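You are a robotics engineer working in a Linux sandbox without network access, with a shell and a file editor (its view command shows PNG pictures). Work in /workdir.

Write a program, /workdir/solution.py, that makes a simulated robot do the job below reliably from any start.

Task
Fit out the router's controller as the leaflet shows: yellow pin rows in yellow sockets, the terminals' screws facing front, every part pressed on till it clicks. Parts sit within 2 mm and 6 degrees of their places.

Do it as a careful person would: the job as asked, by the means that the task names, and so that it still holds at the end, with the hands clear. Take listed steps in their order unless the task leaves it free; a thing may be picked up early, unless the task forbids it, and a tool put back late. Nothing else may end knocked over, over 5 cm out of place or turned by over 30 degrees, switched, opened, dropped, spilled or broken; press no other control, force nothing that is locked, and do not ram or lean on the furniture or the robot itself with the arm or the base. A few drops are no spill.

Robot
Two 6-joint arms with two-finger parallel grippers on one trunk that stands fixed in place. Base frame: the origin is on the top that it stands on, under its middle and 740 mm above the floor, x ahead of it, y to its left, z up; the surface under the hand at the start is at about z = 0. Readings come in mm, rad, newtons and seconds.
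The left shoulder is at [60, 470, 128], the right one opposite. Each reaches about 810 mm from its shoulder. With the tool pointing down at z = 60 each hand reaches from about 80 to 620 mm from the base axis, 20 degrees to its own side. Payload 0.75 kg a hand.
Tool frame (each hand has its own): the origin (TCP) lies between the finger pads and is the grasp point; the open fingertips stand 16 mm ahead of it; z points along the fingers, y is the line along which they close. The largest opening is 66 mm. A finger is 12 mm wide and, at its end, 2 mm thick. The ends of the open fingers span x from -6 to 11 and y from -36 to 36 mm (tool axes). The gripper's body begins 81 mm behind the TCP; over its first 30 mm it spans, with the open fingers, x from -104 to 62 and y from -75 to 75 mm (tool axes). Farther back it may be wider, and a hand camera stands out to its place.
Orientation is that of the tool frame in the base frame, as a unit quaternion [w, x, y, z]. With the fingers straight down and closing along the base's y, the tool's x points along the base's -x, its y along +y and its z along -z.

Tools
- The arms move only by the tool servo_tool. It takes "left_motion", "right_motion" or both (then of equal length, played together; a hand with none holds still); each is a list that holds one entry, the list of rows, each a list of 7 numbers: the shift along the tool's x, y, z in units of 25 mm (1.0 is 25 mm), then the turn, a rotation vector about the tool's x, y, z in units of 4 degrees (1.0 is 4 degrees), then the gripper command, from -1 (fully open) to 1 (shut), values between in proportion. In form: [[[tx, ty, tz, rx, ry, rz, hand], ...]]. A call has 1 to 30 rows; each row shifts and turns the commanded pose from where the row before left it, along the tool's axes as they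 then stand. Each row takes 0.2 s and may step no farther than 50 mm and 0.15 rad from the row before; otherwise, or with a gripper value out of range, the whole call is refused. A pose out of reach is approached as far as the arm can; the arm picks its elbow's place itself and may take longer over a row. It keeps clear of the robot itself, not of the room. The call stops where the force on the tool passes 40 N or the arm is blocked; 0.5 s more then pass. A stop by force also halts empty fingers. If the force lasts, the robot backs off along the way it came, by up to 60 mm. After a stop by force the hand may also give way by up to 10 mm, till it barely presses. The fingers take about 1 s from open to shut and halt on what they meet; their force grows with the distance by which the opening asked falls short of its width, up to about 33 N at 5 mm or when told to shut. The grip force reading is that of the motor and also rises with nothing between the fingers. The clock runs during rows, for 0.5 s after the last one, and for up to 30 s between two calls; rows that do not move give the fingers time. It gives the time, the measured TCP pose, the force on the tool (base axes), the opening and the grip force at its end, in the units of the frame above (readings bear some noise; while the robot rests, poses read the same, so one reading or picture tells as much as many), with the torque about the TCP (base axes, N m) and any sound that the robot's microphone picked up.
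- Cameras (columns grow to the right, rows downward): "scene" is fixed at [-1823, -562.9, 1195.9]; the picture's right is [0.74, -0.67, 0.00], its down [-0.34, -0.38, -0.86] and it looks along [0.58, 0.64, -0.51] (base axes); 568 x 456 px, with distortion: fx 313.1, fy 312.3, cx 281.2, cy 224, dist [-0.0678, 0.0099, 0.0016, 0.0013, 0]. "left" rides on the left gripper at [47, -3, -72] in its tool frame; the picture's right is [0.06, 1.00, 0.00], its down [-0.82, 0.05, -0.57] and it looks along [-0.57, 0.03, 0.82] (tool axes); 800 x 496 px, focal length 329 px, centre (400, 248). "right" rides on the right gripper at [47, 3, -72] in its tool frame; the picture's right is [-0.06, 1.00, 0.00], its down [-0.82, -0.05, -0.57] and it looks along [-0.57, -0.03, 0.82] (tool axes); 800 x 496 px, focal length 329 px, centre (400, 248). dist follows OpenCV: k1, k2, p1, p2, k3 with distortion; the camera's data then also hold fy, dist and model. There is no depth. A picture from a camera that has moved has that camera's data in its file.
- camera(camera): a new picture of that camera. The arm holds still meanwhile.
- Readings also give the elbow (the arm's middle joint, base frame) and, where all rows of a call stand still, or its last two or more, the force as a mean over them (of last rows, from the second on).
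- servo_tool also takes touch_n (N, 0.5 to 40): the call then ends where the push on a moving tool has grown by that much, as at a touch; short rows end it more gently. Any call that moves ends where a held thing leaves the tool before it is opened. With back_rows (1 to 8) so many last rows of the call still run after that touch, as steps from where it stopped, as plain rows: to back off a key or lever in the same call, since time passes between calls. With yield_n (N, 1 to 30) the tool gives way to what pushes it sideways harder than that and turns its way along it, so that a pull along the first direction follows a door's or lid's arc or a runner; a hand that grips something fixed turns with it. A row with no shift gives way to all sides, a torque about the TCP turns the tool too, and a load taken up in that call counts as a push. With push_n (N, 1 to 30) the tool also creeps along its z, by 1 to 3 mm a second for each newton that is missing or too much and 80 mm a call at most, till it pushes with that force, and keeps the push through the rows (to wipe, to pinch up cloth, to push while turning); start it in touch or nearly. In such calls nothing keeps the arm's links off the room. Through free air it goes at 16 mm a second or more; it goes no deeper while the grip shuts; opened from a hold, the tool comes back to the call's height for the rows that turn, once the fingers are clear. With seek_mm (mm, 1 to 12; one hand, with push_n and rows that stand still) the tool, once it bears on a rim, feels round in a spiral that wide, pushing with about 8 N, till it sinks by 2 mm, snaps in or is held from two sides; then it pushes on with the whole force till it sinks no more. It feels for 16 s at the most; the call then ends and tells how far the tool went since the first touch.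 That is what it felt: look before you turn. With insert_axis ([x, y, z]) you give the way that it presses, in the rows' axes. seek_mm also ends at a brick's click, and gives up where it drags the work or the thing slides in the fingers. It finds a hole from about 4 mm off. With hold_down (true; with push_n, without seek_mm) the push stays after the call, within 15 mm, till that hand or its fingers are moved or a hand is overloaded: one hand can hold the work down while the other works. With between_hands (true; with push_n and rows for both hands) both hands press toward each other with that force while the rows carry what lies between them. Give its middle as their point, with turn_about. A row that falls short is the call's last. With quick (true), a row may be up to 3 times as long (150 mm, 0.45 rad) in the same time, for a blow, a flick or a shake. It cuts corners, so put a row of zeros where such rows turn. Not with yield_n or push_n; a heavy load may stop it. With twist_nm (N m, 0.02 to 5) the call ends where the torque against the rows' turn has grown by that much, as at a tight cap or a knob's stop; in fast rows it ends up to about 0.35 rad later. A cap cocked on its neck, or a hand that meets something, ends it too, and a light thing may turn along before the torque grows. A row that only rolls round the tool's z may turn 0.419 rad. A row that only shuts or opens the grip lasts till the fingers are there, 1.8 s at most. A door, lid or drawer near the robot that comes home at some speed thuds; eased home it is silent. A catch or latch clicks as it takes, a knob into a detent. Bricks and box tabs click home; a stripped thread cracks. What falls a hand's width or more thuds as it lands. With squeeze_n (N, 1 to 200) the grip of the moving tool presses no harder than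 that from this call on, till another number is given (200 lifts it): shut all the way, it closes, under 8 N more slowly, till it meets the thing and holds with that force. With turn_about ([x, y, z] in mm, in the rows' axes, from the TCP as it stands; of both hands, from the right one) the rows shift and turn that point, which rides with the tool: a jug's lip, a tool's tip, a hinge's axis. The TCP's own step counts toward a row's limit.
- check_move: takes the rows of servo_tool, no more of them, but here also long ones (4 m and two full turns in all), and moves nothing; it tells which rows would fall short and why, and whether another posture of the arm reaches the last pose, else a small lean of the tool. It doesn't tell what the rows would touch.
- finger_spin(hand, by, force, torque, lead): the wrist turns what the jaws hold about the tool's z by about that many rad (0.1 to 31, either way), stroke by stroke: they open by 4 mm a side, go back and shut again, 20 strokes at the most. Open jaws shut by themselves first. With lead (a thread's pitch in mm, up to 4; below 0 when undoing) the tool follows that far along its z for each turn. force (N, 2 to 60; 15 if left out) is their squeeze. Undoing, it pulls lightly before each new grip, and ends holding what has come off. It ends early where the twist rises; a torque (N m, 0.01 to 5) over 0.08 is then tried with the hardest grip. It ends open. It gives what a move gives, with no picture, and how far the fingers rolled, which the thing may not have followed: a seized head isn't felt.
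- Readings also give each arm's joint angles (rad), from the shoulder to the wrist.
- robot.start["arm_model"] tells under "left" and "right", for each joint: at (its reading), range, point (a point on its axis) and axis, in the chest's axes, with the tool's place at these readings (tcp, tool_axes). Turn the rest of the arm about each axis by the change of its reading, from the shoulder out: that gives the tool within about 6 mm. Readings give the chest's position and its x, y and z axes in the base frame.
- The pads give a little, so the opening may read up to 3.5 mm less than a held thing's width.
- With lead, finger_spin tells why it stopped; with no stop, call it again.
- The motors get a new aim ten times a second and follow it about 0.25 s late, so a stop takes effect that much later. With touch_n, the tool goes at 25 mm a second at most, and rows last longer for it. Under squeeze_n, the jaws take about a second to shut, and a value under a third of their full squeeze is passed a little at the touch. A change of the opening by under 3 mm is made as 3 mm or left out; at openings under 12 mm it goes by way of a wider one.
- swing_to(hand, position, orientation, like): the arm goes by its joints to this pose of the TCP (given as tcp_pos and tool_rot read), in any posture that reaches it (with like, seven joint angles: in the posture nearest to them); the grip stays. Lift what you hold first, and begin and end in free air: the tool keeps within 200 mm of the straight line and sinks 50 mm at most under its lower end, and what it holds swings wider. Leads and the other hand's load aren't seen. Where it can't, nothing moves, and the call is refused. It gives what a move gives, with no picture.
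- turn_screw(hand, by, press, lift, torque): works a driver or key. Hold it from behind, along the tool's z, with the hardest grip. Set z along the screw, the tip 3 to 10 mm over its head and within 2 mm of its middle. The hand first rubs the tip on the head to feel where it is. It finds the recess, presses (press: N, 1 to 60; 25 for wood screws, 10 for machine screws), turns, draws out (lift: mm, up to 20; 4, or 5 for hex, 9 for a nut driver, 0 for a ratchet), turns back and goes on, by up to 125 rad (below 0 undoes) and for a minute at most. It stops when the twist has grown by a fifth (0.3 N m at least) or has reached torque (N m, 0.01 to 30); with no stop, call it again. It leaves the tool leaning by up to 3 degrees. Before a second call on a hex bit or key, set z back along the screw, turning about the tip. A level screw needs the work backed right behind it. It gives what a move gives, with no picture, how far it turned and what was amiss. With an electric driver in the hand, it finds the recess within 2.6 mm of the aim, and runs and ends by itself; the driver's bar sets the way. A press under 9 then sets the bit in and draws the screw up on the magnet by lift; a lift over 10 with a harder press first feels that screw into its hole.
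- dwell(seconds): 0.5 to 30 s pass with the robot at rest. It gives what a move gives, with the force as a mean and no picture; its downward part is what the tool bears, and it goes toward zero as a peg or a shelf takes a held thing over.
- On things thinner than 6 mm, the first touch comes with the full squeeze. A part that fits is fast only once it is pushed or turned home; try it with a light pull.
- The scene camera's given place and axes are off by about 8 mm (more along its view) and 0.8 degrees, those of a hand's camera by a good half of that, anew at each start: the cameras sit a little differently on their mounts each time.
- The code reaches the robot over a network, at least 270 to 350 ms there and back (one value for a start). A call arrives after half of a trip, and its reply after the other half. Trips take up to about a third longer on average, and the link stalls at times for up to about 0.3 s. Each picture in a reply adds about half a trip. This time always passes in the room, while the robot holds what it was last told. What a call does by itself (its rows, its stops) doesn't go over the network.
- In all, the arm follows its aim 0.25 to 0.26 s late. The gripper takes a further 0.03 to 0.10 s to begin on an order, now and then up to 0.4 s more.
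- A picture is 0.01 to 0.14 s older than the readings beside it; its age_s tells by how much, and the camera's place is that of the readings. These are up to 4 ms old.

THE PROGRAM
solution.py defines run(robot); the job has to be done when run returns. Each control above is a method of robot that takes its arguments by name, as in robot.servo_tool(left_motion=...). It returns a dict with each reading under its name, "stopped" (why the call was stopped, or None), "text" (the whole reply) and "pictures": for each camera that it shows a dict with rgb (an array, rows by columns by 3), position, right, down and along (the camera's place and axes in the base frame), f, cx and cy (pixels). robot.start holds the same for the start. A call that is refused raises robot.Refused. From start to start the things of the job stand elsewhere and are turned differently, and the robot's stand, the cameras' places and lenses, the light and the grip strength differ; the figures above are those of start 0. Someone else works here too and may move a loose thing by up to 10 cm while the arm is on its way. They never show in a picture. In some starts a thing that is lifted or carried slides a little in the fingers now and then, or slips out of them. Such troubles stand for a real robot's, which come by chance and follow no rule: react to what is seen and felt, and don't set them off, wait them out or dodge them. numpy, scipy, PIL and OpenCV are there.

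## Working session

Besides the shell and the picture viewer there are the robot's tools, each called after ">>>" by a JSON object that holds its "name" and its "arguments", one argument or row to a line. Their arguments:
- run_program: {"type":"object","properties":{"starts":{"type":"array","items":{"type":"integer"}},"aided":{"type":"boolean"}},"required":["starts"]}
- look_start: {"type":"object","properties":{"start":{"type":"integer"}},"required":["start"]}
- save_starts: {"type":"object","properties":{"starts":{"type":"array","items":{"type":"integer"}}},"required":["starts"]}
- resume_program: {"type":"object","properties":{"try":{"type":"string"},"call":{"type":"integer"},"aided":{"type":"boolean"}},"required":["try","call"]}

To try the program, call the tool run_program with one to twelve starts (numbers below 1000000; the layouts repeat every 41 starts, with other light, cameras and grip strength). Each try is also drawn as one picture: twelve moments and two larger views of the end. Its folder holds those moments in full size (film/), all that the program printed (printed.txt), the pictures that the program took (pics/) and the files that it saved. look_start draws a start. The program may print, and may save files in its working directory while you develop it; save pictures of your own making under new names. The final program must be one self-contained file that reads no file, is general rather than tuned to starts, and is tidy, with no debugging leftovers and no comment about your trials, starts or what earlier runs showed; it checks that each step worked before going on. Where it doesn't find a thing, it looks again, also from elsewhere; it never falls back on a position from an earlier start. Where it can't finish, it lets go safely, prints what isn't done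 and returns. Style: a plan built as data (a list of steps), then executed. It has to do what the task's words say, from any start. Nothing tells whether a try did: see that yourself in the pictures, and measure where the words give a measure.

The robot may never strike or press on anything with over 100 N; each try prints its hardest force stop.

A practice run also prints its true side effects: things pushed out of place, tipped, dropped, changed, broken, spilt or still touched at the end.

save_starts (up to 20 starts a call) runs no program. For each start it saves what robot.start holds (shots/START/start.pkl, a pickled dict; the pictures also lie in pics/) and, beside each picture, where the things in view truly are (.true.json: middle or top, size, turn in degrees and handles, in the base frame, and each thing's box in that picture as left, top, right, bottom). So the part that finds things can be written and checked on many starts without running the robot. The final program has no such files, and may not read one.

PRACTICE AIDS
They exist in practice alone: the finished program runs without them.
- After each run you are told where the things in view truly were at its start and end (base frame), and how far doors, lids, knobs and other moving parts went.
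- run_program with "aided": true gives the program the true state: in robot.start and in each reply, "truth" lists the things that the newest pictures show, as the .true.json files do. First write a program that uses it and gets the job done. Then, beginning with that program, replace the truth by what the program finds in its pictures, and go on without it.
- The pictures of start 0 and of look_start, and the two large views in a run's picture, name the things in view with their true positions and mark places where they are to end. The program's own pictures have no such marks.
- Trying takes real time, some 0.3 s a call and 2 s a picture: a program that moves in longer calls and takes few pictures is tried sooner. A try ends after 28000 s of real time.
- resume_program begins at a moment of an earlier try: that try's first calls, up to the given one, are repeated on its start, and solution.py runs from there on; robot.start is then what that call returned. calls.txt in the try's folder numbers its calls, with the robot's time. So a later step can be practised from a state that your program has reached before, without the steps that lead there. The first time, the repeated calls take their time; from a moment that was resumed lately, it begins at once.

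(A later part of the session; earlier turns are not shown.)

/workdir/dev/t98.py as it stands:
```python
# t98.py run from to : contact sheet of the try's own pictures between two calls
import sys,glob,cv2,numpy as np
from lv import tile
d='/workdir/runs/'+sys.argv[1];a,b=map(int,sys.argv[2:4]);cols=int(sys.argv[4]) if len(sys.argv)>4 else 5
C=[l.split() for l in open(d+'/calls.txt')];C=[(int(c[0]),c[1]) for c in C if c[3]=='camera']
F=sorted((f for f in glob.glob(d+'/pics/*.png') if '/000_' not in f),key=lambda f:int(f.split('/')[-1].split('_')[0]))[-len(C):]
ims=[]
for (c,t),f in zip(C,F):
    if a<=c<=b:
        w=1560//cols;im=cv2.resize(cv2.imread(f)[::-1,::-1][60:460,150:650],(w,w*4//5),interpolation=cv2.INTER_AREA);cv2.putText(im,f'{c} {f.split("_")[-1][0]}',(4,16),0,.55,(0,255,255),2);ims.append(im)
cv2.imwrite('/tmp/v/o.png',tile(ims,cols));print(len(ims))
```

>>> {"name": "run_program", "arguments": {
  "starts": [2000,2001,2002,2003,2004,2005]
}}

```text
start 2000: the program ran to its end; ended at 1430 s after 641 calls; force stops 0; side effects: none; picture: runs/058_start2000/film.png
truly, at the start (base frame, mm): stepper driver middle [323.0, 17.0, 7.0], turned 62.0 degrees; processor module middle [292.0, 19.0, 11.0], turned -61.0 degrees; motor terminal middle [273.0, 155.0, 21.0], turned -112.0 degrees; motor terminal middle [273.0, 107.0, 21.0], turned -85.0 degrees; cover middle [310.0, -337.0, 8.0], turned -114.0 degrees; fan middle [38.0, -180.0, 14.0], turned 148.0 degrees; controller leaflet middle [538.0, -62.0, 133.0], turned -84.0 degrees
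truly, at the end (base frame, mm): stepper driver middle [301.0, -146.0, 23.0], turned -90.0 degrees; motor terminal middle [217.0, -76.0, 22.0], turned -90.0 degrees; motor terminal middle [217.0, -120.0, 22.0], turned -90.0 degrees; motor terminal middle [217.0, -32.0, 22.0], turned -89.0 degrees; power terminal middle [217.0, -166.0, 22.0], turned -88.0 degrees; cover middle [283.0, -100.0, 50.0], turned -90.0 degrees; fan middle [283.0, -100.0, 59.0], turned -179.0 degrees; speed knob middle [262.0, -174.0, 55.0], turned -166.0 degrees; stop pin middle [280.0, -658.0, 26.0], turned -90.0 degrees; rest button middle [225.0, -658.0, 21.0], turned -90.0 degrees; heel post middle [335.0, -680.0, 31.0], turned -90.0 degrees; stop pin middle [280.0, -710.0, 26.0], turned -90.0 degrees; rest button middle [225.0, -710.0, 21.0], turned -90.0 degrees; heel post middle [335.0, -740.0, 31.0], turned -90.0 degrees; stop pin middle [280.0, -762.0, 26.0], turned -90.0 degrees
Done: look the table over.
Done: fit the stepper drivers.
Backing off: the grip on the module is not right.
Done: fit the processor module.
Done: fit the relay.
Done: fit the fuse.
Backing off: the motor terminal is not as expected.
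Done: fit the motor terminals.
Done: fit the power terminal.
Done: check the parts on the board.
Done: fit the cover.
Done: fit the fan.
Done: fit the speed knob.

start 2001: the program ran to its end; ended at 1291 s after 550 calls; force stops 0; side effects: none; picture: runs/058_start2001/film.png
truly, at the start (base frame, mm): stepper driver middle [225.0, 94.0, 17.0], turned -110.0 degrees; stepper driver middle [396.0, -116.0, 11.0], turned 22.0 degrees; processor module middle [386.0, -59.0, 8.0], turned -63.0 degrees; relay middle [379.0, 109.0, 8.0], turned 89.0 degrees; fuse middle [332.0, 294.0, 12.0], turned -146.0 degrees; motor terminal middle [289.0, 187.0, 21.0], turned -61.0 degrees; motor terminal middle [287.0, 267.0, 21.0], turned -118.0 degrees; motor terminal middle [242.0, 230.0, 21.0], turned -77.0 degrees; power terminal middle [242.0, 190.0, 21.0], turned -80.0 degrees; cover middle [192.0, -269.0, 8.0], turned -11.0 degrees; fan middle [525.0, -303.0, 14.0], turned 93.0 degrees; speed knob middle [240.0, -154.0, 9.0], turned -77.0 degrees; controller leaflet middle [548.0, -13.0, 133.0], turned -85.0 degrees
truly, at the end (base frame, mm): processor module middle [262.0, 8.0, 21.0], turned -90.0 degrees; relay middle [262.0, 66.0, 24.0], turned -90.0 degrees; fuse middle [262.0, -42.0, 21.0], turned -88.0 degrees; motor terminal middle [217.0, -20.0, 22.0], turned -90.0 degrees; motor terminal middle [217.0, 68.0, 22.0], turned -90.0 degrees; motor terminal middle [217.0, 24.0, 22.0], turned -89.0 degrees; power terminal middle [217.0, -66.0, 22.0], turned -90.0 degrees; cover middle [283.0, 0.0, 50.0], turned -90.0 degrees; fan middle [283.0, 0.0, 59.0], turned -179.0 degrees; speed knob middle [262.0, -74.0, 55.0], turned -69.0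 degrees; stop pin middle [280.0, -558.0, 26.0], turned -90.0 degrees; rest button middle [225.0, -558.0, 21.0], turned -90.0 degrees; heel post middle [335.0, -580.0, 31.0], turned -90.0 degrees; stop pin middle [280.0, -610.0, 26.0], turned -90.0 degrees; rest button middle [225.0, -610.0, 21.0], turned -90.0 degrees; heel post middle [335.0, -640.0, 31.0], turned -90.0 degrees
Done: look the table over.
Backing off: the driver is not where it was.
Done: fit the stepper drivers.
Done: fit the processor module.
Done: fit the relay.
Done: fit the fuse.
Done: fit the motor terminals.
Done: fit the power terminal.
Done: check the parts on the board.
Done: fit the cover.
Done: fit the fan.
Done: fit the speed knob.

start 2002: the program ran to its end; ended at 1517 s after 653 calls; force stops 0; side effects: none; picture: runs/058_start2002/film.png
truly, at the start (base frame, mm): stepper driver middle [363.0, 126.0, 11.0], turned 21.0 degrees; stepper driver middle [432.0, -19.0, 11.0], turned -10.0 degrees; relay middle [407.0, 43.0, 8.0], turned 154.0 degrees; fuse middle [300.0, 124.0, 2.0], turned -120.0 degrees; motor terminal middle [269.0, 274.0, 21.0], turned -119.0 degrees; motor terminal middle [319.0, 237.0, 21.0], turned -113.0 degrees; motor terminal middle [274.0, 201.0, 16.0], turned -127.0 degrees; cover middle [164.0, -293.0, 8.0], turned -16.0 degrees; fan middle [137.0, -63.0, 14.0], turned -174.0 degrees; speed knob middle [346.0, -237.0, 9.0], turned -69.0 degrees; controller leaflet middle [537.0, 90.0, 133.0], turned -89.0 degrees
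truly, at the end (base frame, mm): cover middle [283.0, 0.0, 50.0], turned -90.0 degrees; fan middle [283.0, 0.0, 59.0], turned -180.0 degrees; speed knob middle [262.0, -74.0, 55.0], turned -37.0 degrees; stop pin middle [280.0, -558.0, 26.0], turned -90.0 degrees; rest button middle [225.0, -558.0, 21.0], turned -90.0 degrees; heel post middle [335.0, -580.0, 31.0], turned -90.0 degrees; stop pin middle [280.0, -610.0, 26.0], turned -90.0 degrees; rest button middle [225.0, -610.0, 21.0], turned -90.0 degrees; heel post middle [335.0, -640.0, 31.0], turned -90.0 degrees; stop pin middle [280.0, -662.0, 26.0], turned -90.0 degrees; rest button middle [225.0, -662.0, 21.0], turned -90.0 degrees; controller leaflet middle [537.0, 90.0, 133.0], turned -89.0 degrees
Done: look the table over.
Backing off: the driver is not where it was.
Done: fit the stepper drivers.
Done: fit the processor module.
Done: fit the relay.
Done: fit the fuse.
Done: fit the motor terminals.
Done: fit the power terminal.
Done: check the parts on the board.
Done: fit the cover.
Done: fit the fan.
Done: fit the speed knob.

start 2003: the program ran to its end; ended at 1326 s after 550 calls; force stops 0; side effects: none; picture: runs/058_start2003/film.png
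truly, at the start (base frame, mm): cover middle [266.0, -401.0, 8.0], turned 2.0 degrees; fan middle [99.0, -146.0, 14.0], turned -153.0 degrees; controller leaflet middle [424.0, -110.0, 133.0], turned -91.0 degrees
truly, at the end (base frame, mm): relay middle [212.0, 16.0, 24.0], turned -89.0 degrees; motor terminal middle [167.0, -26.0, 22.0], turned -89.0 degrees; motor terminal middle [167.0, -70.0, 22.0], turned -90.0 degrees; motor terminal middle [167.0, 18.0, 22.0], turned -89.0 degrees; power terminal middle [167.0, -116.0, 22.0], turned -90.0 degrees; cover middle [233.0, -50.0, 50.0], turned -90.0 degrees; fan middle [233.0, -50.0, 59.0], turned -90.0 degrees; speed knob middle [212.0, -124.0, 55.0], turned -90.0 degrees; stop pin middle [230.0, -608.0, 26.0], turned -90.0 degrees; heel post middle [285.0, -630.0, 31.0], turned -90.0 degrees; rest button middle [175.0, -608.0, 21.0], turned -90.0 degrees; controller leaflet middle [424.0, -110.0, 133.0], turned -91.0 degrees; stop pin middle [230.0, -660.0, 26.0], turned -90.0 degrees; heel post middle [285.0, -690.0, 31.0], turned -90.0 degrees; stop pin middle [230.0, -712.0, 26.0], turned -90.0 degrees
Done: look the table over.
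Backing off: the driver is not as expected.
Done: fit the stepper drivers.
Done: fit the processor module.
Done: fit the relay.
Done: fit the fuse.
Done: fit the motor terminals.
Done: fit the power terminal.
Done: check the parts on the board.
Done: fit the cover.
Done: fit the fan.
Done: fit the speed knob.

start 2004: the program ran to its end; ended at 1338 s after 577 calls; force stops 0; side effects: none; picture: runs/058_start2004/film.png
truly, at the start (base frame, mm): stepper driver middle [301.0, 160.0, 11.0], turned -13.0 degrees; stepper driver middle [216.0, 62.0, 9.0], turned 41.0 degrees; processor module middle [273.0, 24.0, 8.0], turned -131.0 degrees; motor terminal middle [216.0, 198.0, 21.0], turned -67.0 degrees; cover middle [34.0, -181.0, 8.0], turned -77.0 degrees; controller leaflet middle [453.0, -114.0, 133.0], turned -85.0 degrees
truly, at the end (base frame, mm): relay middle [162.0, 16.0, 24.0], turned -90.0 degrees; motor terminal middle [117.0, -26.0, 22.0], turned -89.0 degrees; motor terminal middle [117.0, 18.0, 22.0], turned -89.0 degrees; motor terminal middle [117.0, -70.0, 22.0], turned -89.0 degrees; power terminal middle [117.0, -116.0, 22.0], turned -89.0 degrees; cover middle [183.0, -50.0, 50.0], turned -90.0 degrees; fan middle [183.0, -50.0, 59.0], turned 0.0 degrees; speed knob middle [162.0, -124.0, 55.0], turned 70.0 degrees; heel post middle [235.0, -630.0, 31.0], turned -90.0 degrees; stop pin middle [180.0, -608.0, 26.0], turned -90.0 degrees; controller leaflet middle [453.0, -114.0, 133.0], turned -85.0 degrees; heel post middle [235.0, -690.0, 31.0], turned -90.0 degrees
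Done: look the table over.
Done: fit the stepper drivers.
Done: fit the processor module.
Done: fit the relay.
Done: fit the fuse.
Done: fit the motor terminals.
Done: fit the power terminal.
Done: check the parts on the board.
Done: fit the cover.
Done: fit the fan.
Done: fit the speed knob.

start 2005: the program ran to its end; ended at 1385 s after 593 calls; force stops 0; side effects: none; picture: runs/058_start2005/film.png
truly, at the start (base frame, mm): stepper driver middle [372.0, 143.0, 17.0], turned 86.0 degrees; stepper driver middle [427.0, 129.0, 11.0], turned -12.0 degrees; processor module middle [421.0, -29.0, 8.0], turned -165.0 degrees; relay middle [324.0, 184.0, 18.0], turned 14.0 degrees; fuse middle [490.0, 222.0, 2.0], turned -24.0 degrees; motor terminal middle [377.0, 207.0, 21.0], turned -63.0 degrees; motor terminal middle [279.0, 199.0, 21.0], turned -110.0 degrees; motor terminal middle [288.0, 157.0, 21.0], turned -91.0 degrees; power terminal middle [270.0, 117.0, 21.0], turned -90.0 degrees; cover middle [214.0, -277.0, 8.0], turned -64.0 degrees; fan middle [396.0, -243.0, 14.0], turned -102.0 degrees; speed knob middle [344.0, -180.0, 9.0], turned 47.0 degrees; controller leaflet middle [599.0, -110.0, 133.0], turned -84.0 degrees
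truly, at the end (base frame, mm): processor module middle [312.0, -42.0, 20.0], turned -90.0 degrees; relay middle [312.0, 16.0, 24.0], turned 91.0 degrees; motor terminal middle [267.0, -70.0, 22.0], turned -89.0 degrees; motor terminal middle [267.0, 18.0, 22.0], turned -90.0 degrees; motor terminal middle [267.0, -26.0, 22.0], turned -89.0 degrees; power terminal middle [267.0, -116.0, 22.0], turned -90.0 degrees; cover middle [333.0, -50.0, 50.0], turned -90.0 degrees; fan middle [333.0, -50.0, 59.0], turned -89.0 degrees; speed knob middle [312.0, -124.0, 55.0], turned -33.0 degrees; rest button middle [275.0, -608.0, 21.0], turned -90.0 degrees; stop pin middle [330.0, -608.0, 26.0], turned -90.0 degrees; heel post middle [385.0, -630.0, 31.0], turned -90.0 degrees; rest button middle [275.0, -660.0, 21.0], turned -90.0 degrees; stop pin middle [330.0, -660.0, 26.0], turned -90.0 degrees; heel post middle [385.0, -690.0, 31.0], turned -90.0 degrees; rest button middle [275.0, -712.0, 21.0], turned -90.0 degrees
Done: look the table over.
Done: fit the stepper drivers.
Done: fit the processor module.
Done: fit the relay.
Done: fit the fuse.
Done: fit the motor terminals.
Done: fit the power terminal.
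Done: check the parts on the board.
Done: fit the cover.
Done: fit the fan.
Done: fit the speed knob.
```

View /workdir/runs/058_start2002/film.png

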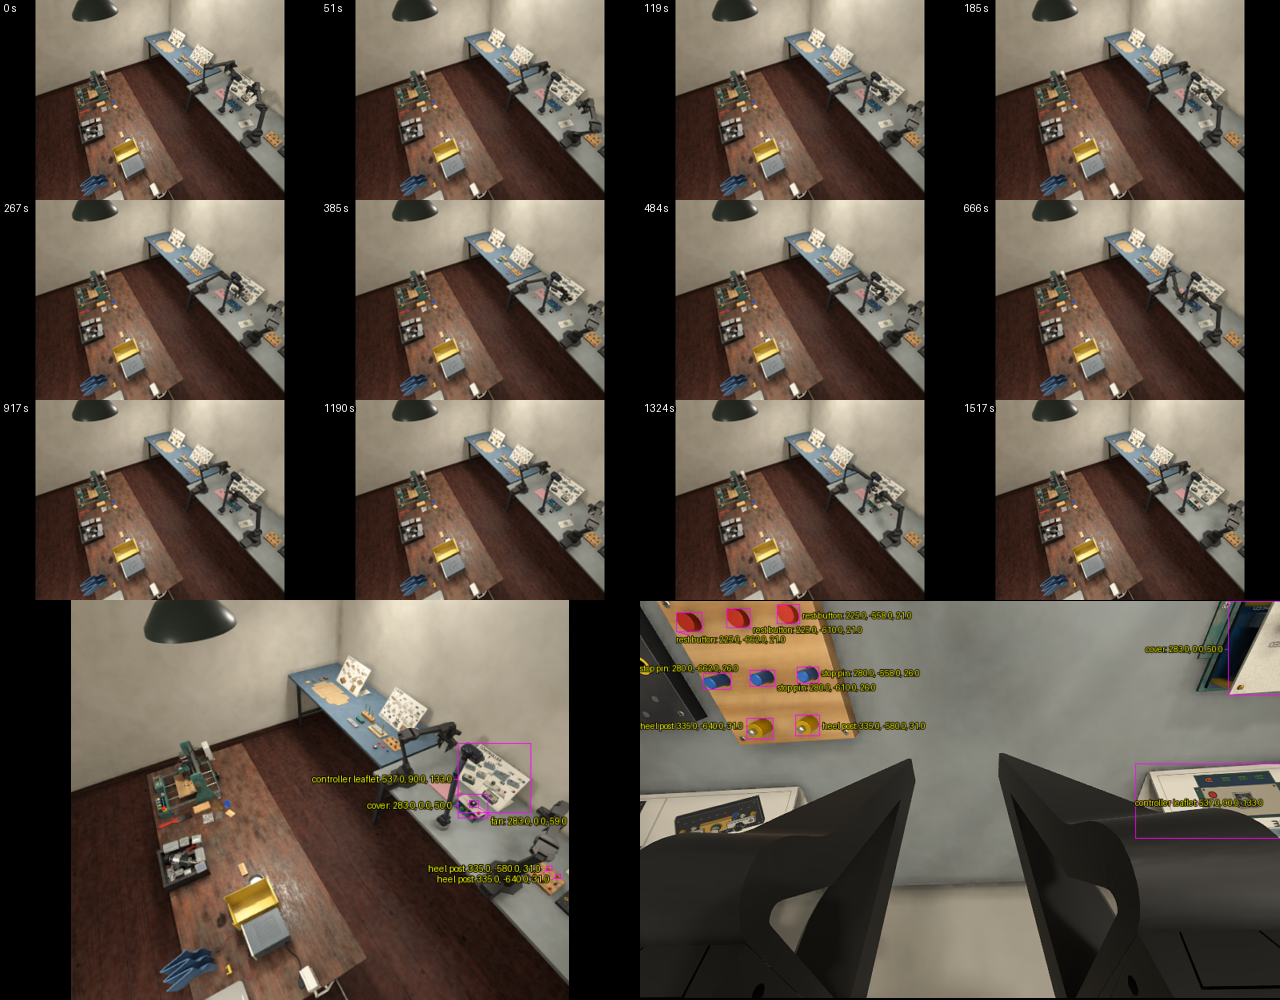

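>>> {"name": "run_program", "arguments": {
  "starts": [2012,2017,2022,2027,2032,2037]
}}

```text
start 2012: the program ran to its end; ended at 1282 s after 553 calls; force stops 0; side effects: none; picture: runs/059_start2012/film.png
truly, at the start (base frame, mm): stepper driver middle [435.0, 281.0, 11.0], turned 23.0 degrees; processor module middle [345.0, 264.0, 18.0], turned 5.0 degrees; relay middle [417.0, 310.0, 8.0], turned -107.0 degrees; fuse middle [318.0, 354.0, 2.0], turned 91.0 degrees; motor terminal middle [254.0, 245.0, 21.0], turned -123.0 degrees; motor terminal middle [310.0, 208.0, 21.0], turned -85.0 degrees; motor terminal middle [268.0, 198.0, 21.0], turned -89.0 degrees; cover middle [184.0, -283.0, 8.0], turned -137.0 degrees; fan middle [364.0, -118.0, 14.0], turned 148.0 degrees; speed knob middle [319.0, -379.0, 9.0], turned -51.0 degrees; controller leaflet middle [528.0, 5.0, 133.0], turned -89.0 degrees
truly, at the end (base frame, mm): processor module middle [262.0, 9.0, 20.0], turned -90.0 degrees; relay middle [262.0, 66.0, 24.0], turned 91.0 degrees; fuse middle [262.0, -41.0, 21.0], turned -89.0 degrees; motor terminal middle [217.0, 68.0, 22.0], turned -88.0 degrees; motor terminal middle [217.0, -20.0, 22.0], turned -89.0 degrees; motor terminal middle [217.0, 24.0, 22.0], turned -90.0 degrees; power terminal middle [217.0, -66.0, 22.0], turned -90.0 degrees; cover middle [283.0, 0.0, 50.0], turned -90.0 degrees; fan middle [283.0, 0.0, 59.0], turned 90.0 degrees; stop pin middle [280.0, -558.0, 26.0], turned -90.0 degrees; rest button middle [225.0, -558.0, 21.0], turned -90.0 degrees; heel post middle [335.0, -580.0, 31.0], turned -90.0 degrees; stop pin middle [280.0, -610.0, 26.0], turned -90.0 degrees; rest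 button middle [225.0, -610.0, 21.0], turned -90.0 degrees; heel post middle [335.0, -640.0, 31.0], turned -90.0 degrees; stop pin middle [280.0, -662.0, 26.0], turned -90.0 degrees
Done: look the table over.
Backing off: the driver is not where it was.
Done: fit the stepper drivers.
Done: fit the processor module.
Done: fit the relay.
Done: fit the fuse.
Done: fit the motor terminals.
Done: fit the power terminal.
Done: check the parts on the board.
Done: fit the cover.
Done: fit the fan.
Done: fit the speed knob.

start 2017: the program ran to its end; ended at 1249 s after 534 calls; force stops 0; side effects: none; picture: runs/059_start2017/film.png
truly, at the start (base frame, mm): stepper driver middle [376.0, 64.0, 11.0], turned 21.0 degrees; processor module middle [425.0, 196.0, 8.0], turned 84.0 degrees; cover middle [197.0, -320.0, 8.0], turned -16.0 degrees; fan middle [100.0, -102.0, 14.0], turned -95.0 degrees; speed knob middle [361.0, -310.0, 9.0], turned -28.0 degrees; controller leaflet middle [518.0, -97.0, 133.0], turned -91.0 degrees
truly, at the end (base frame, mm): relay middle [212.0, 16.0, 24.0], turned -88.0 degrees; motor terminal middle [167.0, -70.0, 22.0], turned -89.0 degrees; motor terminal middle [167.0, 18.0, 22.0], turned -90.0 degrees; motor terminal middle [167.0, -26.0, 22.0], turned -90.0 degrees; power terminal middle [167.0, -116.0, 22.0], turned -90.0 degrees; cover middle [233.0, -50.0, 50.0], turned -90.0 degrees; fan middle [233.0, -50.0, 59.0], turned -90.0 degrees; speed knob middle [212.0, -124.0, 55.0], turned -39.0 degrees; stop pin middle [230.0, -608.0, 26.0], turned -90.0 degrees; heel post middle [285.0, -630.0, 31.0], turned -90.0 degrees; rest button middle [175.0, -608.0, 21.0], turned -90.0 degrees; stop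 pin middle [230.0, -660.0, 26.0], turned -90.0 degrees; heel post middle [285.0, -690.0, 31.0], turned -90.0 degrees; stop pin middle [230.0, -712.0, 26.0], turned -90.0 degrees; controller leaflet middle [518.0, -97.0, 133.0], turned -91.0 degrees
Done: look the table over.
Done: fit the stepper drivers.
Done: fit the processor module.
Done: fit the relay.
Done: fit the fuse.
Done: fit the motor terminals.
Done: fit the power terminal.
Done: check the parts on the board.
Done: fit the cover.
Done: fit the fan.
Done: fit the speed knob.

start 2022: the program ran to its end; ended at 1427 s after 607 calls; force stops 0; side effects: none; picture: runs/059_start2022/film.png
truly, at the start (base frame, mm): stepper driver middle [293.0, -225.0, 11.0], turned -167.0 degrees; processor module middle [310.0, 164.0, 18.0], turned -12.0 degrees; fuse middle [402.0, -41.0, 2.0], turned 52.0 degrees; motor terminal middle [252.0, 179.0, 21.0], turned -77.0 degrees; motor terminal middle [271.0, 104.0, 16.0], turned -13.0 degrees; cover middle [374.0, -438.0, 8.0], turned -114.0 degrees; fan middle [124.0, -50.0, 14.0], turned 103.0 degrees; speed knob middle [403.0, -123.0, 9.0], turned 161.0 degrees; controller leaflet middle [564.0, -17.0, 133.0], turned -90.0 degrees
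truly, at the end (base frame, mm): stepper driver middle [301.0, -146.0, 23.0], turned -89.0 degrees; processor module middle [262.0, -91.0, 20.0], turned -90.0 degrees; relay middle [262.0, -34.0, 24.0], turned -89.0 degrees; motor terminal middle [217.0, -120.0, 22.0], turned -89.0 degrees; motor terminal middle [217.0, -32.0, 22.0], turned -90.0 degrees; motor terminal middle [217.0, -76.0, 22.0], turned -90.0 degrees; power terminal middle [217.0, -166.0, 22.0], turned -90.0 degrees; cover middle [283.0, -100.0, 50.0], turned -90.0 degrees; fan middle [283.0, -100.0, 60.0], turned 90.0 degrees; speed knob middle [262.0, -174.0, 55.0], turned 161.0 degrees; stop pin middle [280.0, -658.0, 26.0], turned -90.0 degrees; rest button middle [225.0, -658.0, 21.0], turned -90.0 degrees; heel post middle [335.0, -680.0, 31.0], turned -90.0 degrees; stop pin middle [280.0, -710.0, 26.0], turned -90.0 degrees; rest button middle [225.0, -710.0, 21.0], turned -90.0 degrees; heel post middle [335.0, -740.0, 31.0], turned -90.0 degrees
Done: look the table over.
Done: fit the stepper drivers.
Done: fit the processor module.
Done: fit the relay.
Done: fit the fuse.
Backing off: the motor terminal is not where it was.
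Done: fit the motor terminals.
Done: fit the power terminal.
Done: check the parts on the board.
Done: fit the cover.
Done: fit the fan.
Backing off: the knob is not where it was.
Done: fit the speed knob.

start 2027: the program ran to its end; ended at 1439 s after 606 calls; force stops 0; side effects: none; picture: runs/059_start2027/film.png
truly, at the start (base frame, mm): stepper driver middle [479.0, 161.0, 11.0], turned 24.0 degrees; stepper driver middle [334.0, 171.0, 17.0], turned -25.0 degrees; stepper driver middle [324.0, 61.0, 11.0], turned -91.0 degrees; processor module middle [124.0, 237.0, 8.0], turned -138.0 degrees; relay middle [433.0, 307.0, 8.0], turned -108.0 degrees; fuse middle [373.0, 130.0, 12.0], turned -166.0 degrees; motor terminal middle [290.0, 249.0, 21.0], turned -83.0 degrees; motor terminal middle [275.0, 179.0, 21.0], turned -63.0 degrees; motor terminal middle [276.0, 133.0, 16.0], turned 72.0 degrees; cover middle [221.0, -345.0, 8.0], turned -93.0 degrees; fan middle [191.0, -67.0, 14.0], turned 156.0 degrees; speed knob middle [498.0, -372.0, 9.0], turned -14.0 degrees; controller leaflet middle [550.0, -94.0, 133.0], turned -84.0 degrees
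truly, at the end (base frame, mm): relay middle [312.0, 16.0, 24.0], turned -90.0 degrees; motor terminal middle [267.0, -26.0, 22.0], turned -89.0 degrees; motor terminal middle [267.0, 18.0, 22.0], turned -88.0 degrees; motor terminal middle [267.0, -70.0, 22.0], turned -89.0 degrees; power terminal middle [267.0, -116.0, 22.0], turned -90.0 degrees; cover middle [333.0, -50.0, 50.0], turned -90.0 degrees; fan middle [333.0, -50.0, 59.0], turned 91.0 degrees; speed knob middle [312.0, -124.0, 55.0], turned -73.0 degrees; rest button middle [275.0, -608.0, 21.0], turned -90.0 degrees; stop pin middle [330.0, -608.0, 26.0], turned -90.0 degrees; heel post middle [385.0, -630.0, 31.0], turned -90.0 degrees; rest button middle [275.0, -660.0, 21.0], turned -90.0 degrees; stop pin middle [330.0, -660.0, 26.0], turned -90.0 degrees; heel post middle [385.0, -690.0, 31.0], turned -90.0 degrees; rest button middle [275.0, -712.0, 21.0], turned -90.0 degrees; stop pin middle [330.0, -712.0, 26.0], turned -90.0 degrees
Done: look the table over.
Done: fit the stepper drivers.
Done: fit the processor module.
Done: fit the relay.
Done: fit the fuse.
Done: fit the motor terminals.
Done: fit the power terminal.
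Done: check the parts on the board.
Done: fit the cover.
Done: fit the fan.
Done: fit the speed knob.

start 2032: the program ran to its end; ended at 2130 s after 866 calls; force stops 2, the hardest at 40 N; side effects: none; picture: runs/059_start2032/film.png
truly, at the start (base frame, mm): stepper driver middle [414.0, -104.0, 11.0], turned -122.0 degrees; stepper driver middle [329.0, -13.0, 20.0], turned -152.0 degrees; stepper driver middle [444.0, 274.0, 11.0], turned -32.0 degrees; processor module middle [137.0, 221.0, 8.0], turned 99.0 degrees; relay middle [409.0, -49.0, 8.0], turned 9.0 degrees; motor terminal middle [368.0, 215.0, 21.0], turned -88.0 degrees; motor terminal middle [333.0, 222.0, 21.0], turned -82.0 degrees; motor terminal middle [365.0, 131.0, 21.0], turned -120.0 degrees; power terminal middle [268.0, 123.0, 16.0], turned 89.0 degrees; cover middle [332.0, -331.0, 8.0], turned 13.0 degrees; fan middle [240.0, -221.0, 14.0], turned -84.0 degrees; speed knob middle [368.0, -214.0, 9.0], turned 121.0 degrees; controller leaflet middle [602.0, -97.0, 133.0], turned -93.0 degrees
truly, at the end (base frame, mm): stepper driver middle [328.0, -12.0, 18.0], turned 123.0 degrees; processor module middle [312.0, -42.0, 21.0], turned -89.0 degrees; relay middle [312.0, 16.0, 24.0], turned 91.0 degrees; fuse middle [312.0, -91.0, 21.0], turned 91.0 degrees; motor terminal middle [267.0, 18.0, 22.0], turned -90.0 degrees; motor terminal middle [267.0, -26.0, 22.0], turned -89.0 degrees; motor terminal middle [267.0, -70.0, 22.0], turned -90.0 degrees; power terminal middle [267.0, -116.0, 22.0], turned -89.0 degrees; cover middle [333.0, -50.0, 50.0], turned -90.0 degrees; fan middle [333.0, -50.0, 59.0], turned -90.0 degrees; speed knob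 middle [312.0, -124.0, 55.0], turned 61.0 degrees; rest button middle [275.0, -608.0, 21.0], turned -90.0 degrees; stop pin middle [330.0, -608.0, 26.0], turned -90.0 degrees; heel post middle [385.0, -630.0, 31.0], turned -90.0 degrees; rest button middle [275.0, -660.0, 21.0], turned -90.0 degrees; stop pin middle [330.0, -660.0, 26.0], turned -90.0 degrees
Done: look the table over.
Backing off: the grip on the driver is not right.
Backing off: the grip on the driver is not right.
Backing off: the grip on the driver is not right.
Backing off: the right arm was held up.
The driver has slipped out of the fingers.
Backing off: the grip on the driver is not right.
Backing off: the right arm was held up.
The driver has slipped out of the fingers.
Backing off: the right arm was held up.
The driver has slipped out of the fingers.
Backing off: the left arm was held up.
The driver has slipped out of the fingers.
Backing off: the grip on the driver is not right.
Backing off: the left arm was held up.
The driver has slipped out of the fingers.
Backing off: the driver is not where it was.
Backing off: the left arm was held up.
The driver has slipped out of the fingers.
Backing off: the driver is not where it was.
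Backing off: the left arm was held up.
The driver has slipped out of the fingers.
Backing off: the driver is not where it was.
Backing off: the left arm was held up.
The driver has slipped out of the fingers.
Backing off: the driver is not where it was.
Done: fit the stepper drivers.
Backing off: the module is not where it was.
Backing off: the module has not clicked.
Done: fit the processor module.
Done: fit the relay.
Done: fit the fuse.
Done: fit the motor terminals.
Done: fit the power terminal.
The driver could not be seen to stand level.
Done: check the parts on the board.
Done: fit the cover.
Done: fit the fan.
Done: fit the speed knob.

start 2037: the program ran to its end; ended at 1472 s after 607 calls; force stops 0; side effects: none; picture: runs/059_start2037/film.png
truly, at the start (base frame, mm): stepper driver middle [236.0, 154.0, 17.0], turned -54.0 degrees; stepper driver middle [383.0, 344.0, 11.0], turned -34.0 degrees; stepper driver middle [300.0, -73.0, 17.0], turned 72.0 degrees; relay middle [271.0, -18.0, 18.0], turned -4.0 degrees; motor terminal middle [273.0, 228.0, 21.0], turned -113.0 degrees; motor terminal middle [247.0, 277.0, 21.0], turned -64.0 degrees; motor terminal middle [310.0, 195.0, 21.0], turned -91.0 degrees; cover middle [227.0, -231.0, 8.0], turned 176.0 degrees; speed knob middle [372.0, -224.0, 9.0], turned 11.0 degrees; controller leaflet middle [527.0, -54.0, 133.0], turned -96.0 degrees
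truly, at the end (base frame, mm): cover middle [283.0, 0.0, 50.0], turned -90.0 degrees; fan middle [283.0, 0.0, 59.0], turned -179.0 degrees; speed knob middle [262.0, -74.0, 55.0], turned -29.0 degrees; stop pin middle [280.0, -558.0, 26.0], turned -90.0 degrees; rest button middle [225.0, -558.0, 21.0], turned -90.0 degrees; heel post middle [335.0, -580.0, 31.0], turned -90.0 degrees; stop pin middle [280.0, -610.0, 26.0], turned -90.0 degrees; rest button middle [225.0, -610.0, 21.0], turned -90.0 degrees; heel post middle [335.0, -640.0, 31.0], turned -90.0 degrees; stop pin middle [280.0, -662.0, 26.0], turned -90.0 degrees; rest button middle [225.0, -662.0, 21.0], turned -90.0 degrees
Done: look the table over.
Done: fit the stepper drivers.
Done: fit the processor module.
Done: fit the relay.
Done: fit the fuse.
Backing off: the motor terminal is not where it was.
Done: fit the motor terminals.
Done: fit the power terminal.
Done: check the parts on the board.
Done: fit the cover.
Done: fit the fan.
Done: fit the speed knob.
```

```bash
cd /workdir/dev; ls ../runs | grep -E 'start(23|64|105)$'; for r in $(ls ../runs | grep -E 'start(23|64)$'); do echo == $r; grep -E 'PICK|gripped|slipped|Backing|PUT|Done: fit the st' ../runs/$r/printed.txt | head -12 | cut -c1-150; done; python3 t98.py 059_start2032 1 130 6
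```

```text
035_start23
036_start23
038_start64
== 035_start23
Backing off: the left arm was held up.
The driver has slipped out of the fingers.
Backing off: the right arm was held up.
The driver has slipped out of the fingers.
Backing off: the right arm was held up.
The driver has slipped out of the fingers.
Backing off: the right arm was held up.
The driver has slipped out of the fingers.
Backing off: the right arm was held up.
The driver has slipped out of the fingers.
Backing off: the grip on the driver is not right.
Backing off: the left arm was held up.
== 036_start23
28 PICK driver side left cost 1.44 at [327.0, -14.0, 21.0] tilt 88.88 width 20.3 opening 34.3 lean 1.61
35 gripped opening 19.7 width 20.3 miss [0.7, 0.02, -0.45]
Backing off: the left arm was held up.
The driver has slipped out of the fingers.
41 PICK driver side right cost 1.08 at [326.0, -12.0, 22.0] tilt 90.94 width 20.3 opening 34.3 lean 1.0
50 gripped opening 19.7 width 20.3 miss [0.32, -0.32, -0.98]
Backing off: the right arm was held up.
The driver has slipped out of the fingers.
56 PICK driver side right cost 1.09 at [329.0, -13.0, 22.0] tilt 87.4 width 20.3 opening 34.3 lean 2.72
63 gripped opening 25.2 width 20.3 miss [0.71, 0.31, -0.38]
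Backing off: the grip on the driver is not right.
67 PICK driver side right cost 2.4 at [327.0, -14.0, 21.0] tilt 87.13 width 20.3 opening 34.3 lean 32.98
== 038_start64
28 PICK driver side left cost 1.78 at [327.0, -13.0, 20.0] tilt 89.16 width 20.3 opening 34.3 lean 1.47
37 gripped opening 19.6 width 20.3 miss [0.38, 0.64, 0.52]
Backing off: the left arm was held up.
The driver has slipped out of the fingers.
43 PICK driver side right cost 1.09 at [326.0, -11.0, 21.0] tilt 92.68 width 20.3 opening 34.3 lean 2.71
51 gripped opening 19.6 width 20.3 miss [1.22, -0.55, -0.44]
Backing off: the right arm was held up.
The driver has slipped out of the fingers.
57 PICK driver side right cost 1.35 at [328.0, -13.0, 20.0] tilt 86.38 width 20.3 opening 34.3 lean 3.65
64 gripped opening 25.1 width 20.3 miss [-0.63, 0.96, -0.25]
Backing off: the grip on the driver is not right.
68 PICK driver side right cost 3.18 at [327.0, -12.0, 19.0] tilt 87.86 width 20.3 opening 34.3 lean 3.71
35
```

View /tmp/v/o.png

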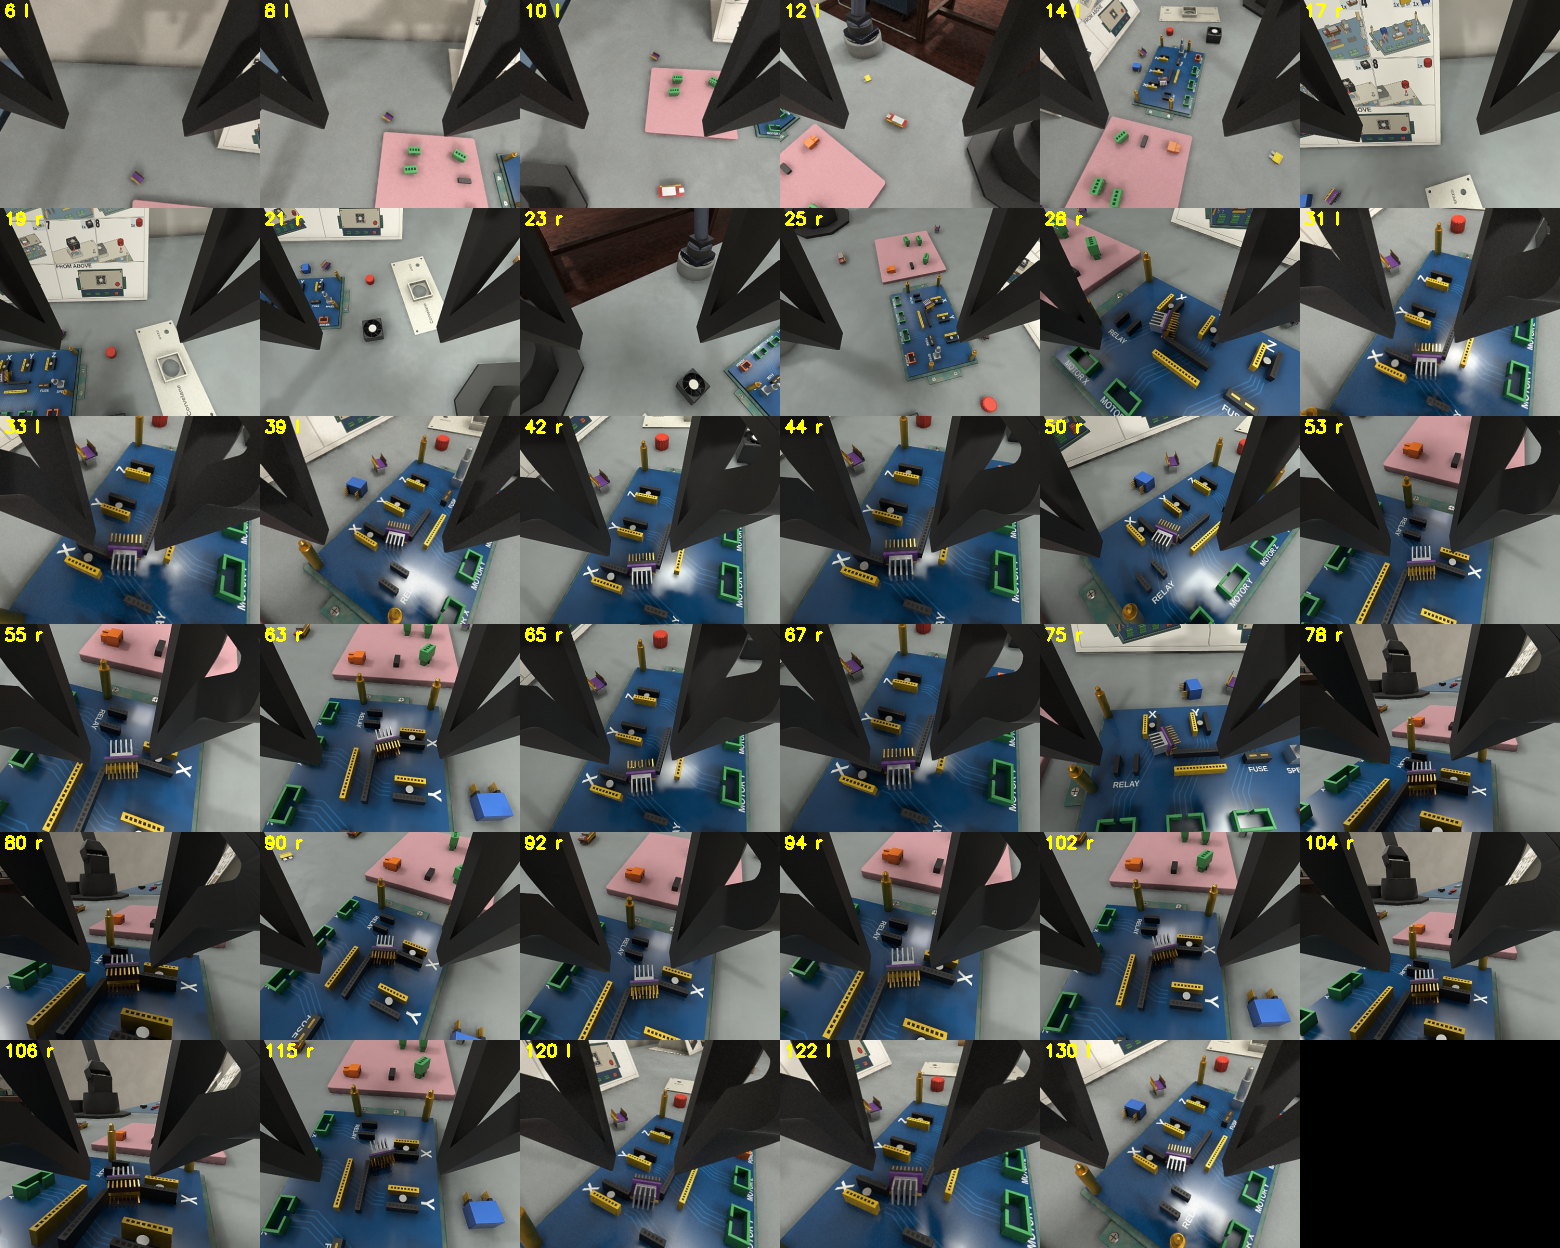

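```bash
cd /workdir/dev; export OMP_NUM_THREADS=1 OPENBLAS_NUM_THREADS=1; for r in 036_start23 038_start64; do echo == $r; grep -E 'PICK|gripped|Backing|PUT|SHOVE|Done|Giving' ../runs/$r/printed.txt | head -44 | cut -c1-135; done; grep -E 'Done|Giving' ../runs/035_start23/printed.txt | head -4; cat t99.py
```

```text
== 036_start23
28 PICK driver side left cost 1.44 at [327.0, -14.0, 21.0] tilt 88.88 width 20.3 opening 34.3 lean 1.61
35 gripped opening 19.7 width 20.3 miss [0.7, 0.02, -0.45]
Backing off: the left arm was held up.
41 PICK driver side right cost 1.08 at [326.0, -12.0, 22.0] tilt 90.94 width 20.3 opening 34.3 lean 1.0
50 gripped opening 19.7 width 20.3 miss [0.32, -0.32, -0.98]
Backing off: the right arm was held up.
56 PICK driver side right cost 1.09 at [329.0, -13.0, 22.0] tilt 87.4 width 20.3 opening 34.3 lean 2.72
63 gripped opening 25.2 width 20.3 miss [0.71, 0.31, -0.38]
Backing off: the grip on the driver is not right.
67 PICK driver side right cost 2.4 at [327.0, -14.0, 21.0] tilt 87.13 width 20.3 opening 34.3 lean 32.98
73 gripped opening 24.0 width 20.3 miss [1.03, 0.18, 0.32]
Backing off: the grip on the driver is not right.
77 PICK driver side right cost 2.8 at [326.0, -14.0, 21.0] tilt 85.79 width 20.3 opening 34.3 lean 4.24
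85 gripped opening 25.4 width 20.3 miss [-0.18, -1.21, 0.29]
Backing off: the grip on the driver is not right.
89 PICK driver side right cost 3.04 at [328.0, -14.0, 21.0] tilt 86.64 width 20.3 opening 34.3 lean 4.81
95 gripped opening 19.7 width 20.3 miss [0.99, 0.11, 0.34]
Backing off: the right arm was held up.
101 PICK driver side right cost 4.25 at [326.0, -11.0, 15.0] tilt 85.01 width 20.3 opening 34.3 lean 35.34
108 gripped opening 23.5 width 20.3 miss [0.24, -1.02, 0.69]
Backing off: the grip on the driver is not right.
112 PICK driver side left cost 1.73 at [327.0, -15.0, 22.0] tilt 80.32 width 20.3 opening 34.3 lean 20.69
121 gripped opening 19.7 width 20.3 miss [0.67, 0.99, -0.31]
Backing off: the left arm was held up.
132 PICK driver side right cost 2.02 at [326.0, -12.0, 20.0] tilt 99.61 width 20.3 opening 34.3 lean 21.01
138 gripped opening 19.7 width 20.3 miss [-0.08, -0.72, 0.47]
Backing off: the right arm was held up.
144 PICK driver side right cost 1.66 at [328.0, -14.0, 22.0] tilt 78.33 width 20.3 opening 34.3 lean 18.63
150 gripped opening 19.7 width 20.3 miss [0.89, -0.34, -0.4]
Backing off: the right arm was held up.
Backing off: the driver is not where it was.
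160 PICK driver side left cost 0.58 at [441.0, 275.0, 14.0] tilt 178.15 width 20.3 opening 34.3 lean 1.85
166 gripped opening 19.7 width 20.3 miss [0.67, -0.56, 0.59]
178 gripped opening 10.1 width 11.1 miss [0.27, -0.42, -0.93]
213 PICK driver side right cost 0.58 at [413.0, -105.0, 13.0] tilt 177.85 width 20.3 opening 34.3 lean 2.15
220 gripped opening 19.7 width 20.3 miss [-0.33, -0.51, 0.45]
234 gripped opening 10.1 width 11.1 miss [-0.46, -0.57, 0.37]
267 PICK driver side right cost 6.43 at [327.0, -15.0, 22.0] tilt 78.56 width 20.3 opening 24.8 lean 26.65
274 gripped opening 19.7 width 20.3 miss [0.01, 0.26, -0.73]
Backing off: the right arm was held up.
280 PICK driver side right cost 5.1 at [328.0, -15.0, 23.0] tilt 72.52 width 20.3 opening 28.8 lean 32.61
287 gripped opening 19.7 width 20.3 miss [0.36, 0.48, 0.05]
Backing off: the right arm was held up.
293 PICK driver side right cost 6.14 at [328.0, -17.0, 22.0] tilt 75.41 width 20.3 opening 24.8 lean 29.6
== 038_start64
28 PICK driver side left cost 1.78 at [327.0, -13.0, 20.0] tilt 89.16 width 20.3 opening 34.3 lean 1.47
37 gripped opening 19.6 width 20.3 miss [0.38, 0.64, 0.52]
Backing off: the left arm was held up.
43 PICK driver side right cost 1.09 at [326.0, -11.0, 21.0] tilt 92.68 width 20.3 opening 34.3 lean 2.71
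51 gripped opening 19.6 width 20.3 miss [1.22, -0.55, -0.44]
Backing off: the right arm was held up.
57 PICK driver side right cost 1.35 at [328.0, -13.0, 20.0] tilt 86.38 width 20.3 opening 34.3 lean 3.65
64 gripped opening 25.1 width 20.3 miss [-0.63, 0.96, -0.25]
Backing off: the grip on the driver is not right.
68 PICK driver side right cost 3.18 at [327.0, -12.0, 19.0] tilt 87.86 width 20.3 opening 34.3 lean 3.71
74 gripped opening 19.6 width 20.3 miss [-0.19, -1.0, 0.71]
Backing off: the right arm was held up.
80 PICK driver side right cost 2.57 at [327.0, -13.0, 21.0] tilt 82.79 width 20.3 opening 34.3 lean 37.23
87 gripped opening 19.6 width 20.3 miss [0.41, -0.39, 0.42]
Backing off: the right arm was held up.
93 PICK driver side right cost 4.13 at [326.0, -10.0, 16.0] tilt 78.74 width 20.3 opening 34.3 lean 12.46
99 gripped opening 20.2 width 20.3 miss [0.76, 0.35, -0.35]
Backing off: the right arm was held up.
105 PICK driver side right cost 4.48 at [327.0, -14.0, 21.0] tilt 78.99 width 20.3 opening 34.3 lean 11.19
112 gripped opening 25.2 width 20.3 miss [-0.53, 0.02, 0.62]
Backing off: the grip on the driver is not right.
116 PICK driver side left cost 2.11 at [328.0, -14.0, 21.0] tilt 77.78 width 20.3 opening 34.3 lean 17.91
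124 gripped opening 19.6 width 20.3 miss [0.12, -0.7, -0.23]
Backing off: the left arm was held up.
Backing off: the driver is not where it was.
134 PICK driver side right cost 0.58 at [412.0, -103.0, 13.0] tilt 178.95 width 20.3 opening 34.3 lean 1.05
140 gripped opening 19.6 width 20.3 miss [-1.26, 0.78, -0.66]
158 gripped opening 0.0 width 11.1 miss [-2.88, -3.35, -0.5]
Backing off: the grip on the driver is not right.
177 gripped opening 10.0 width 11.1 miss [0.17, 0.76, 0.43]
205 PICK driver side left cost 0.59 at [443.0, 277.0, 10.0] tilt 175.77 width 20.3 opening 34.3 lean 4.23
211 gripped opening 19.6 width 20.3 miss [-1.13, 0.06, -0.85]
223 gripped opening 10.0 width 11.1 miss [-0.75, -1.22, -0.39]
249 PICK driver side left cost 4.93 at [326.0, -11.0, 20.0] tilt 96.49 width 14.2 opening 18.7 lean 7.65
257 gripped opening 13.0 width 14.2 miss [-0.26, -0.47, 0.07]
Backing off: the left arm was held up.
263 PICK driver side left cost 7.01 at [326.0, -11.0, 23.0] tilt 84.93 width 14.2 opening 18.7 lean 5.35
272 gripped opening 13.0 width 14.2 miss [1.5, -0.3, -2.78]
Backing off: the left arm was held up.
279 PICK driver side right cost 4.46 at [327.0, -12.0, 23.0] tilt 81.04 width 14.2 opening 18.7 lean 6.13
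287 gripped opening 13.0 width 14.2 miss [0.3, -0.1, -0.09]
Backing off: the right arm was held up.
293 PICK driver side right cost 2.46 at [328.0, -20.0, 27.0] tilt 55.03 width 11.1 opening 25.1 lean 30.32
301 gripped opening 13.4 width 11.1 miss [-0.69, -1.48, -0.71]
Done: look the table over.
Done: fit the stepper drivers.
Done: fit the processor module.
Done: fit the relay.
from ov import *
L,d,S=entries(sys.argv[1])
for e in L:
    if e['kind'] not in('debug','start','note') and int(sys.argv[2])<=e['call']<=int(sys.argv[3]):
        o=e['o'];side='left' if 'left_motion' in e['args'] or e['args'].get('camera')=='left' or e['args'].get('hand')=='left' else 'right'
        print(e['call'],e['kind'][:5],side[0],o.get(side+'_tcp_pos'),'F',o.get(side+'_force'),'op',o.get(side+'_opening'),o.get('stopped'),o.get('heard'),[(t['name'][:6],t['centre']) for t in o.get('truth',[]) if len(sys.argv)>4 and sys.argv[4] in t['name']] or '')
```

```bash
cd /workdir/dev; python3 t98.py 059_start2032 131 400 9
```

```text
77
```

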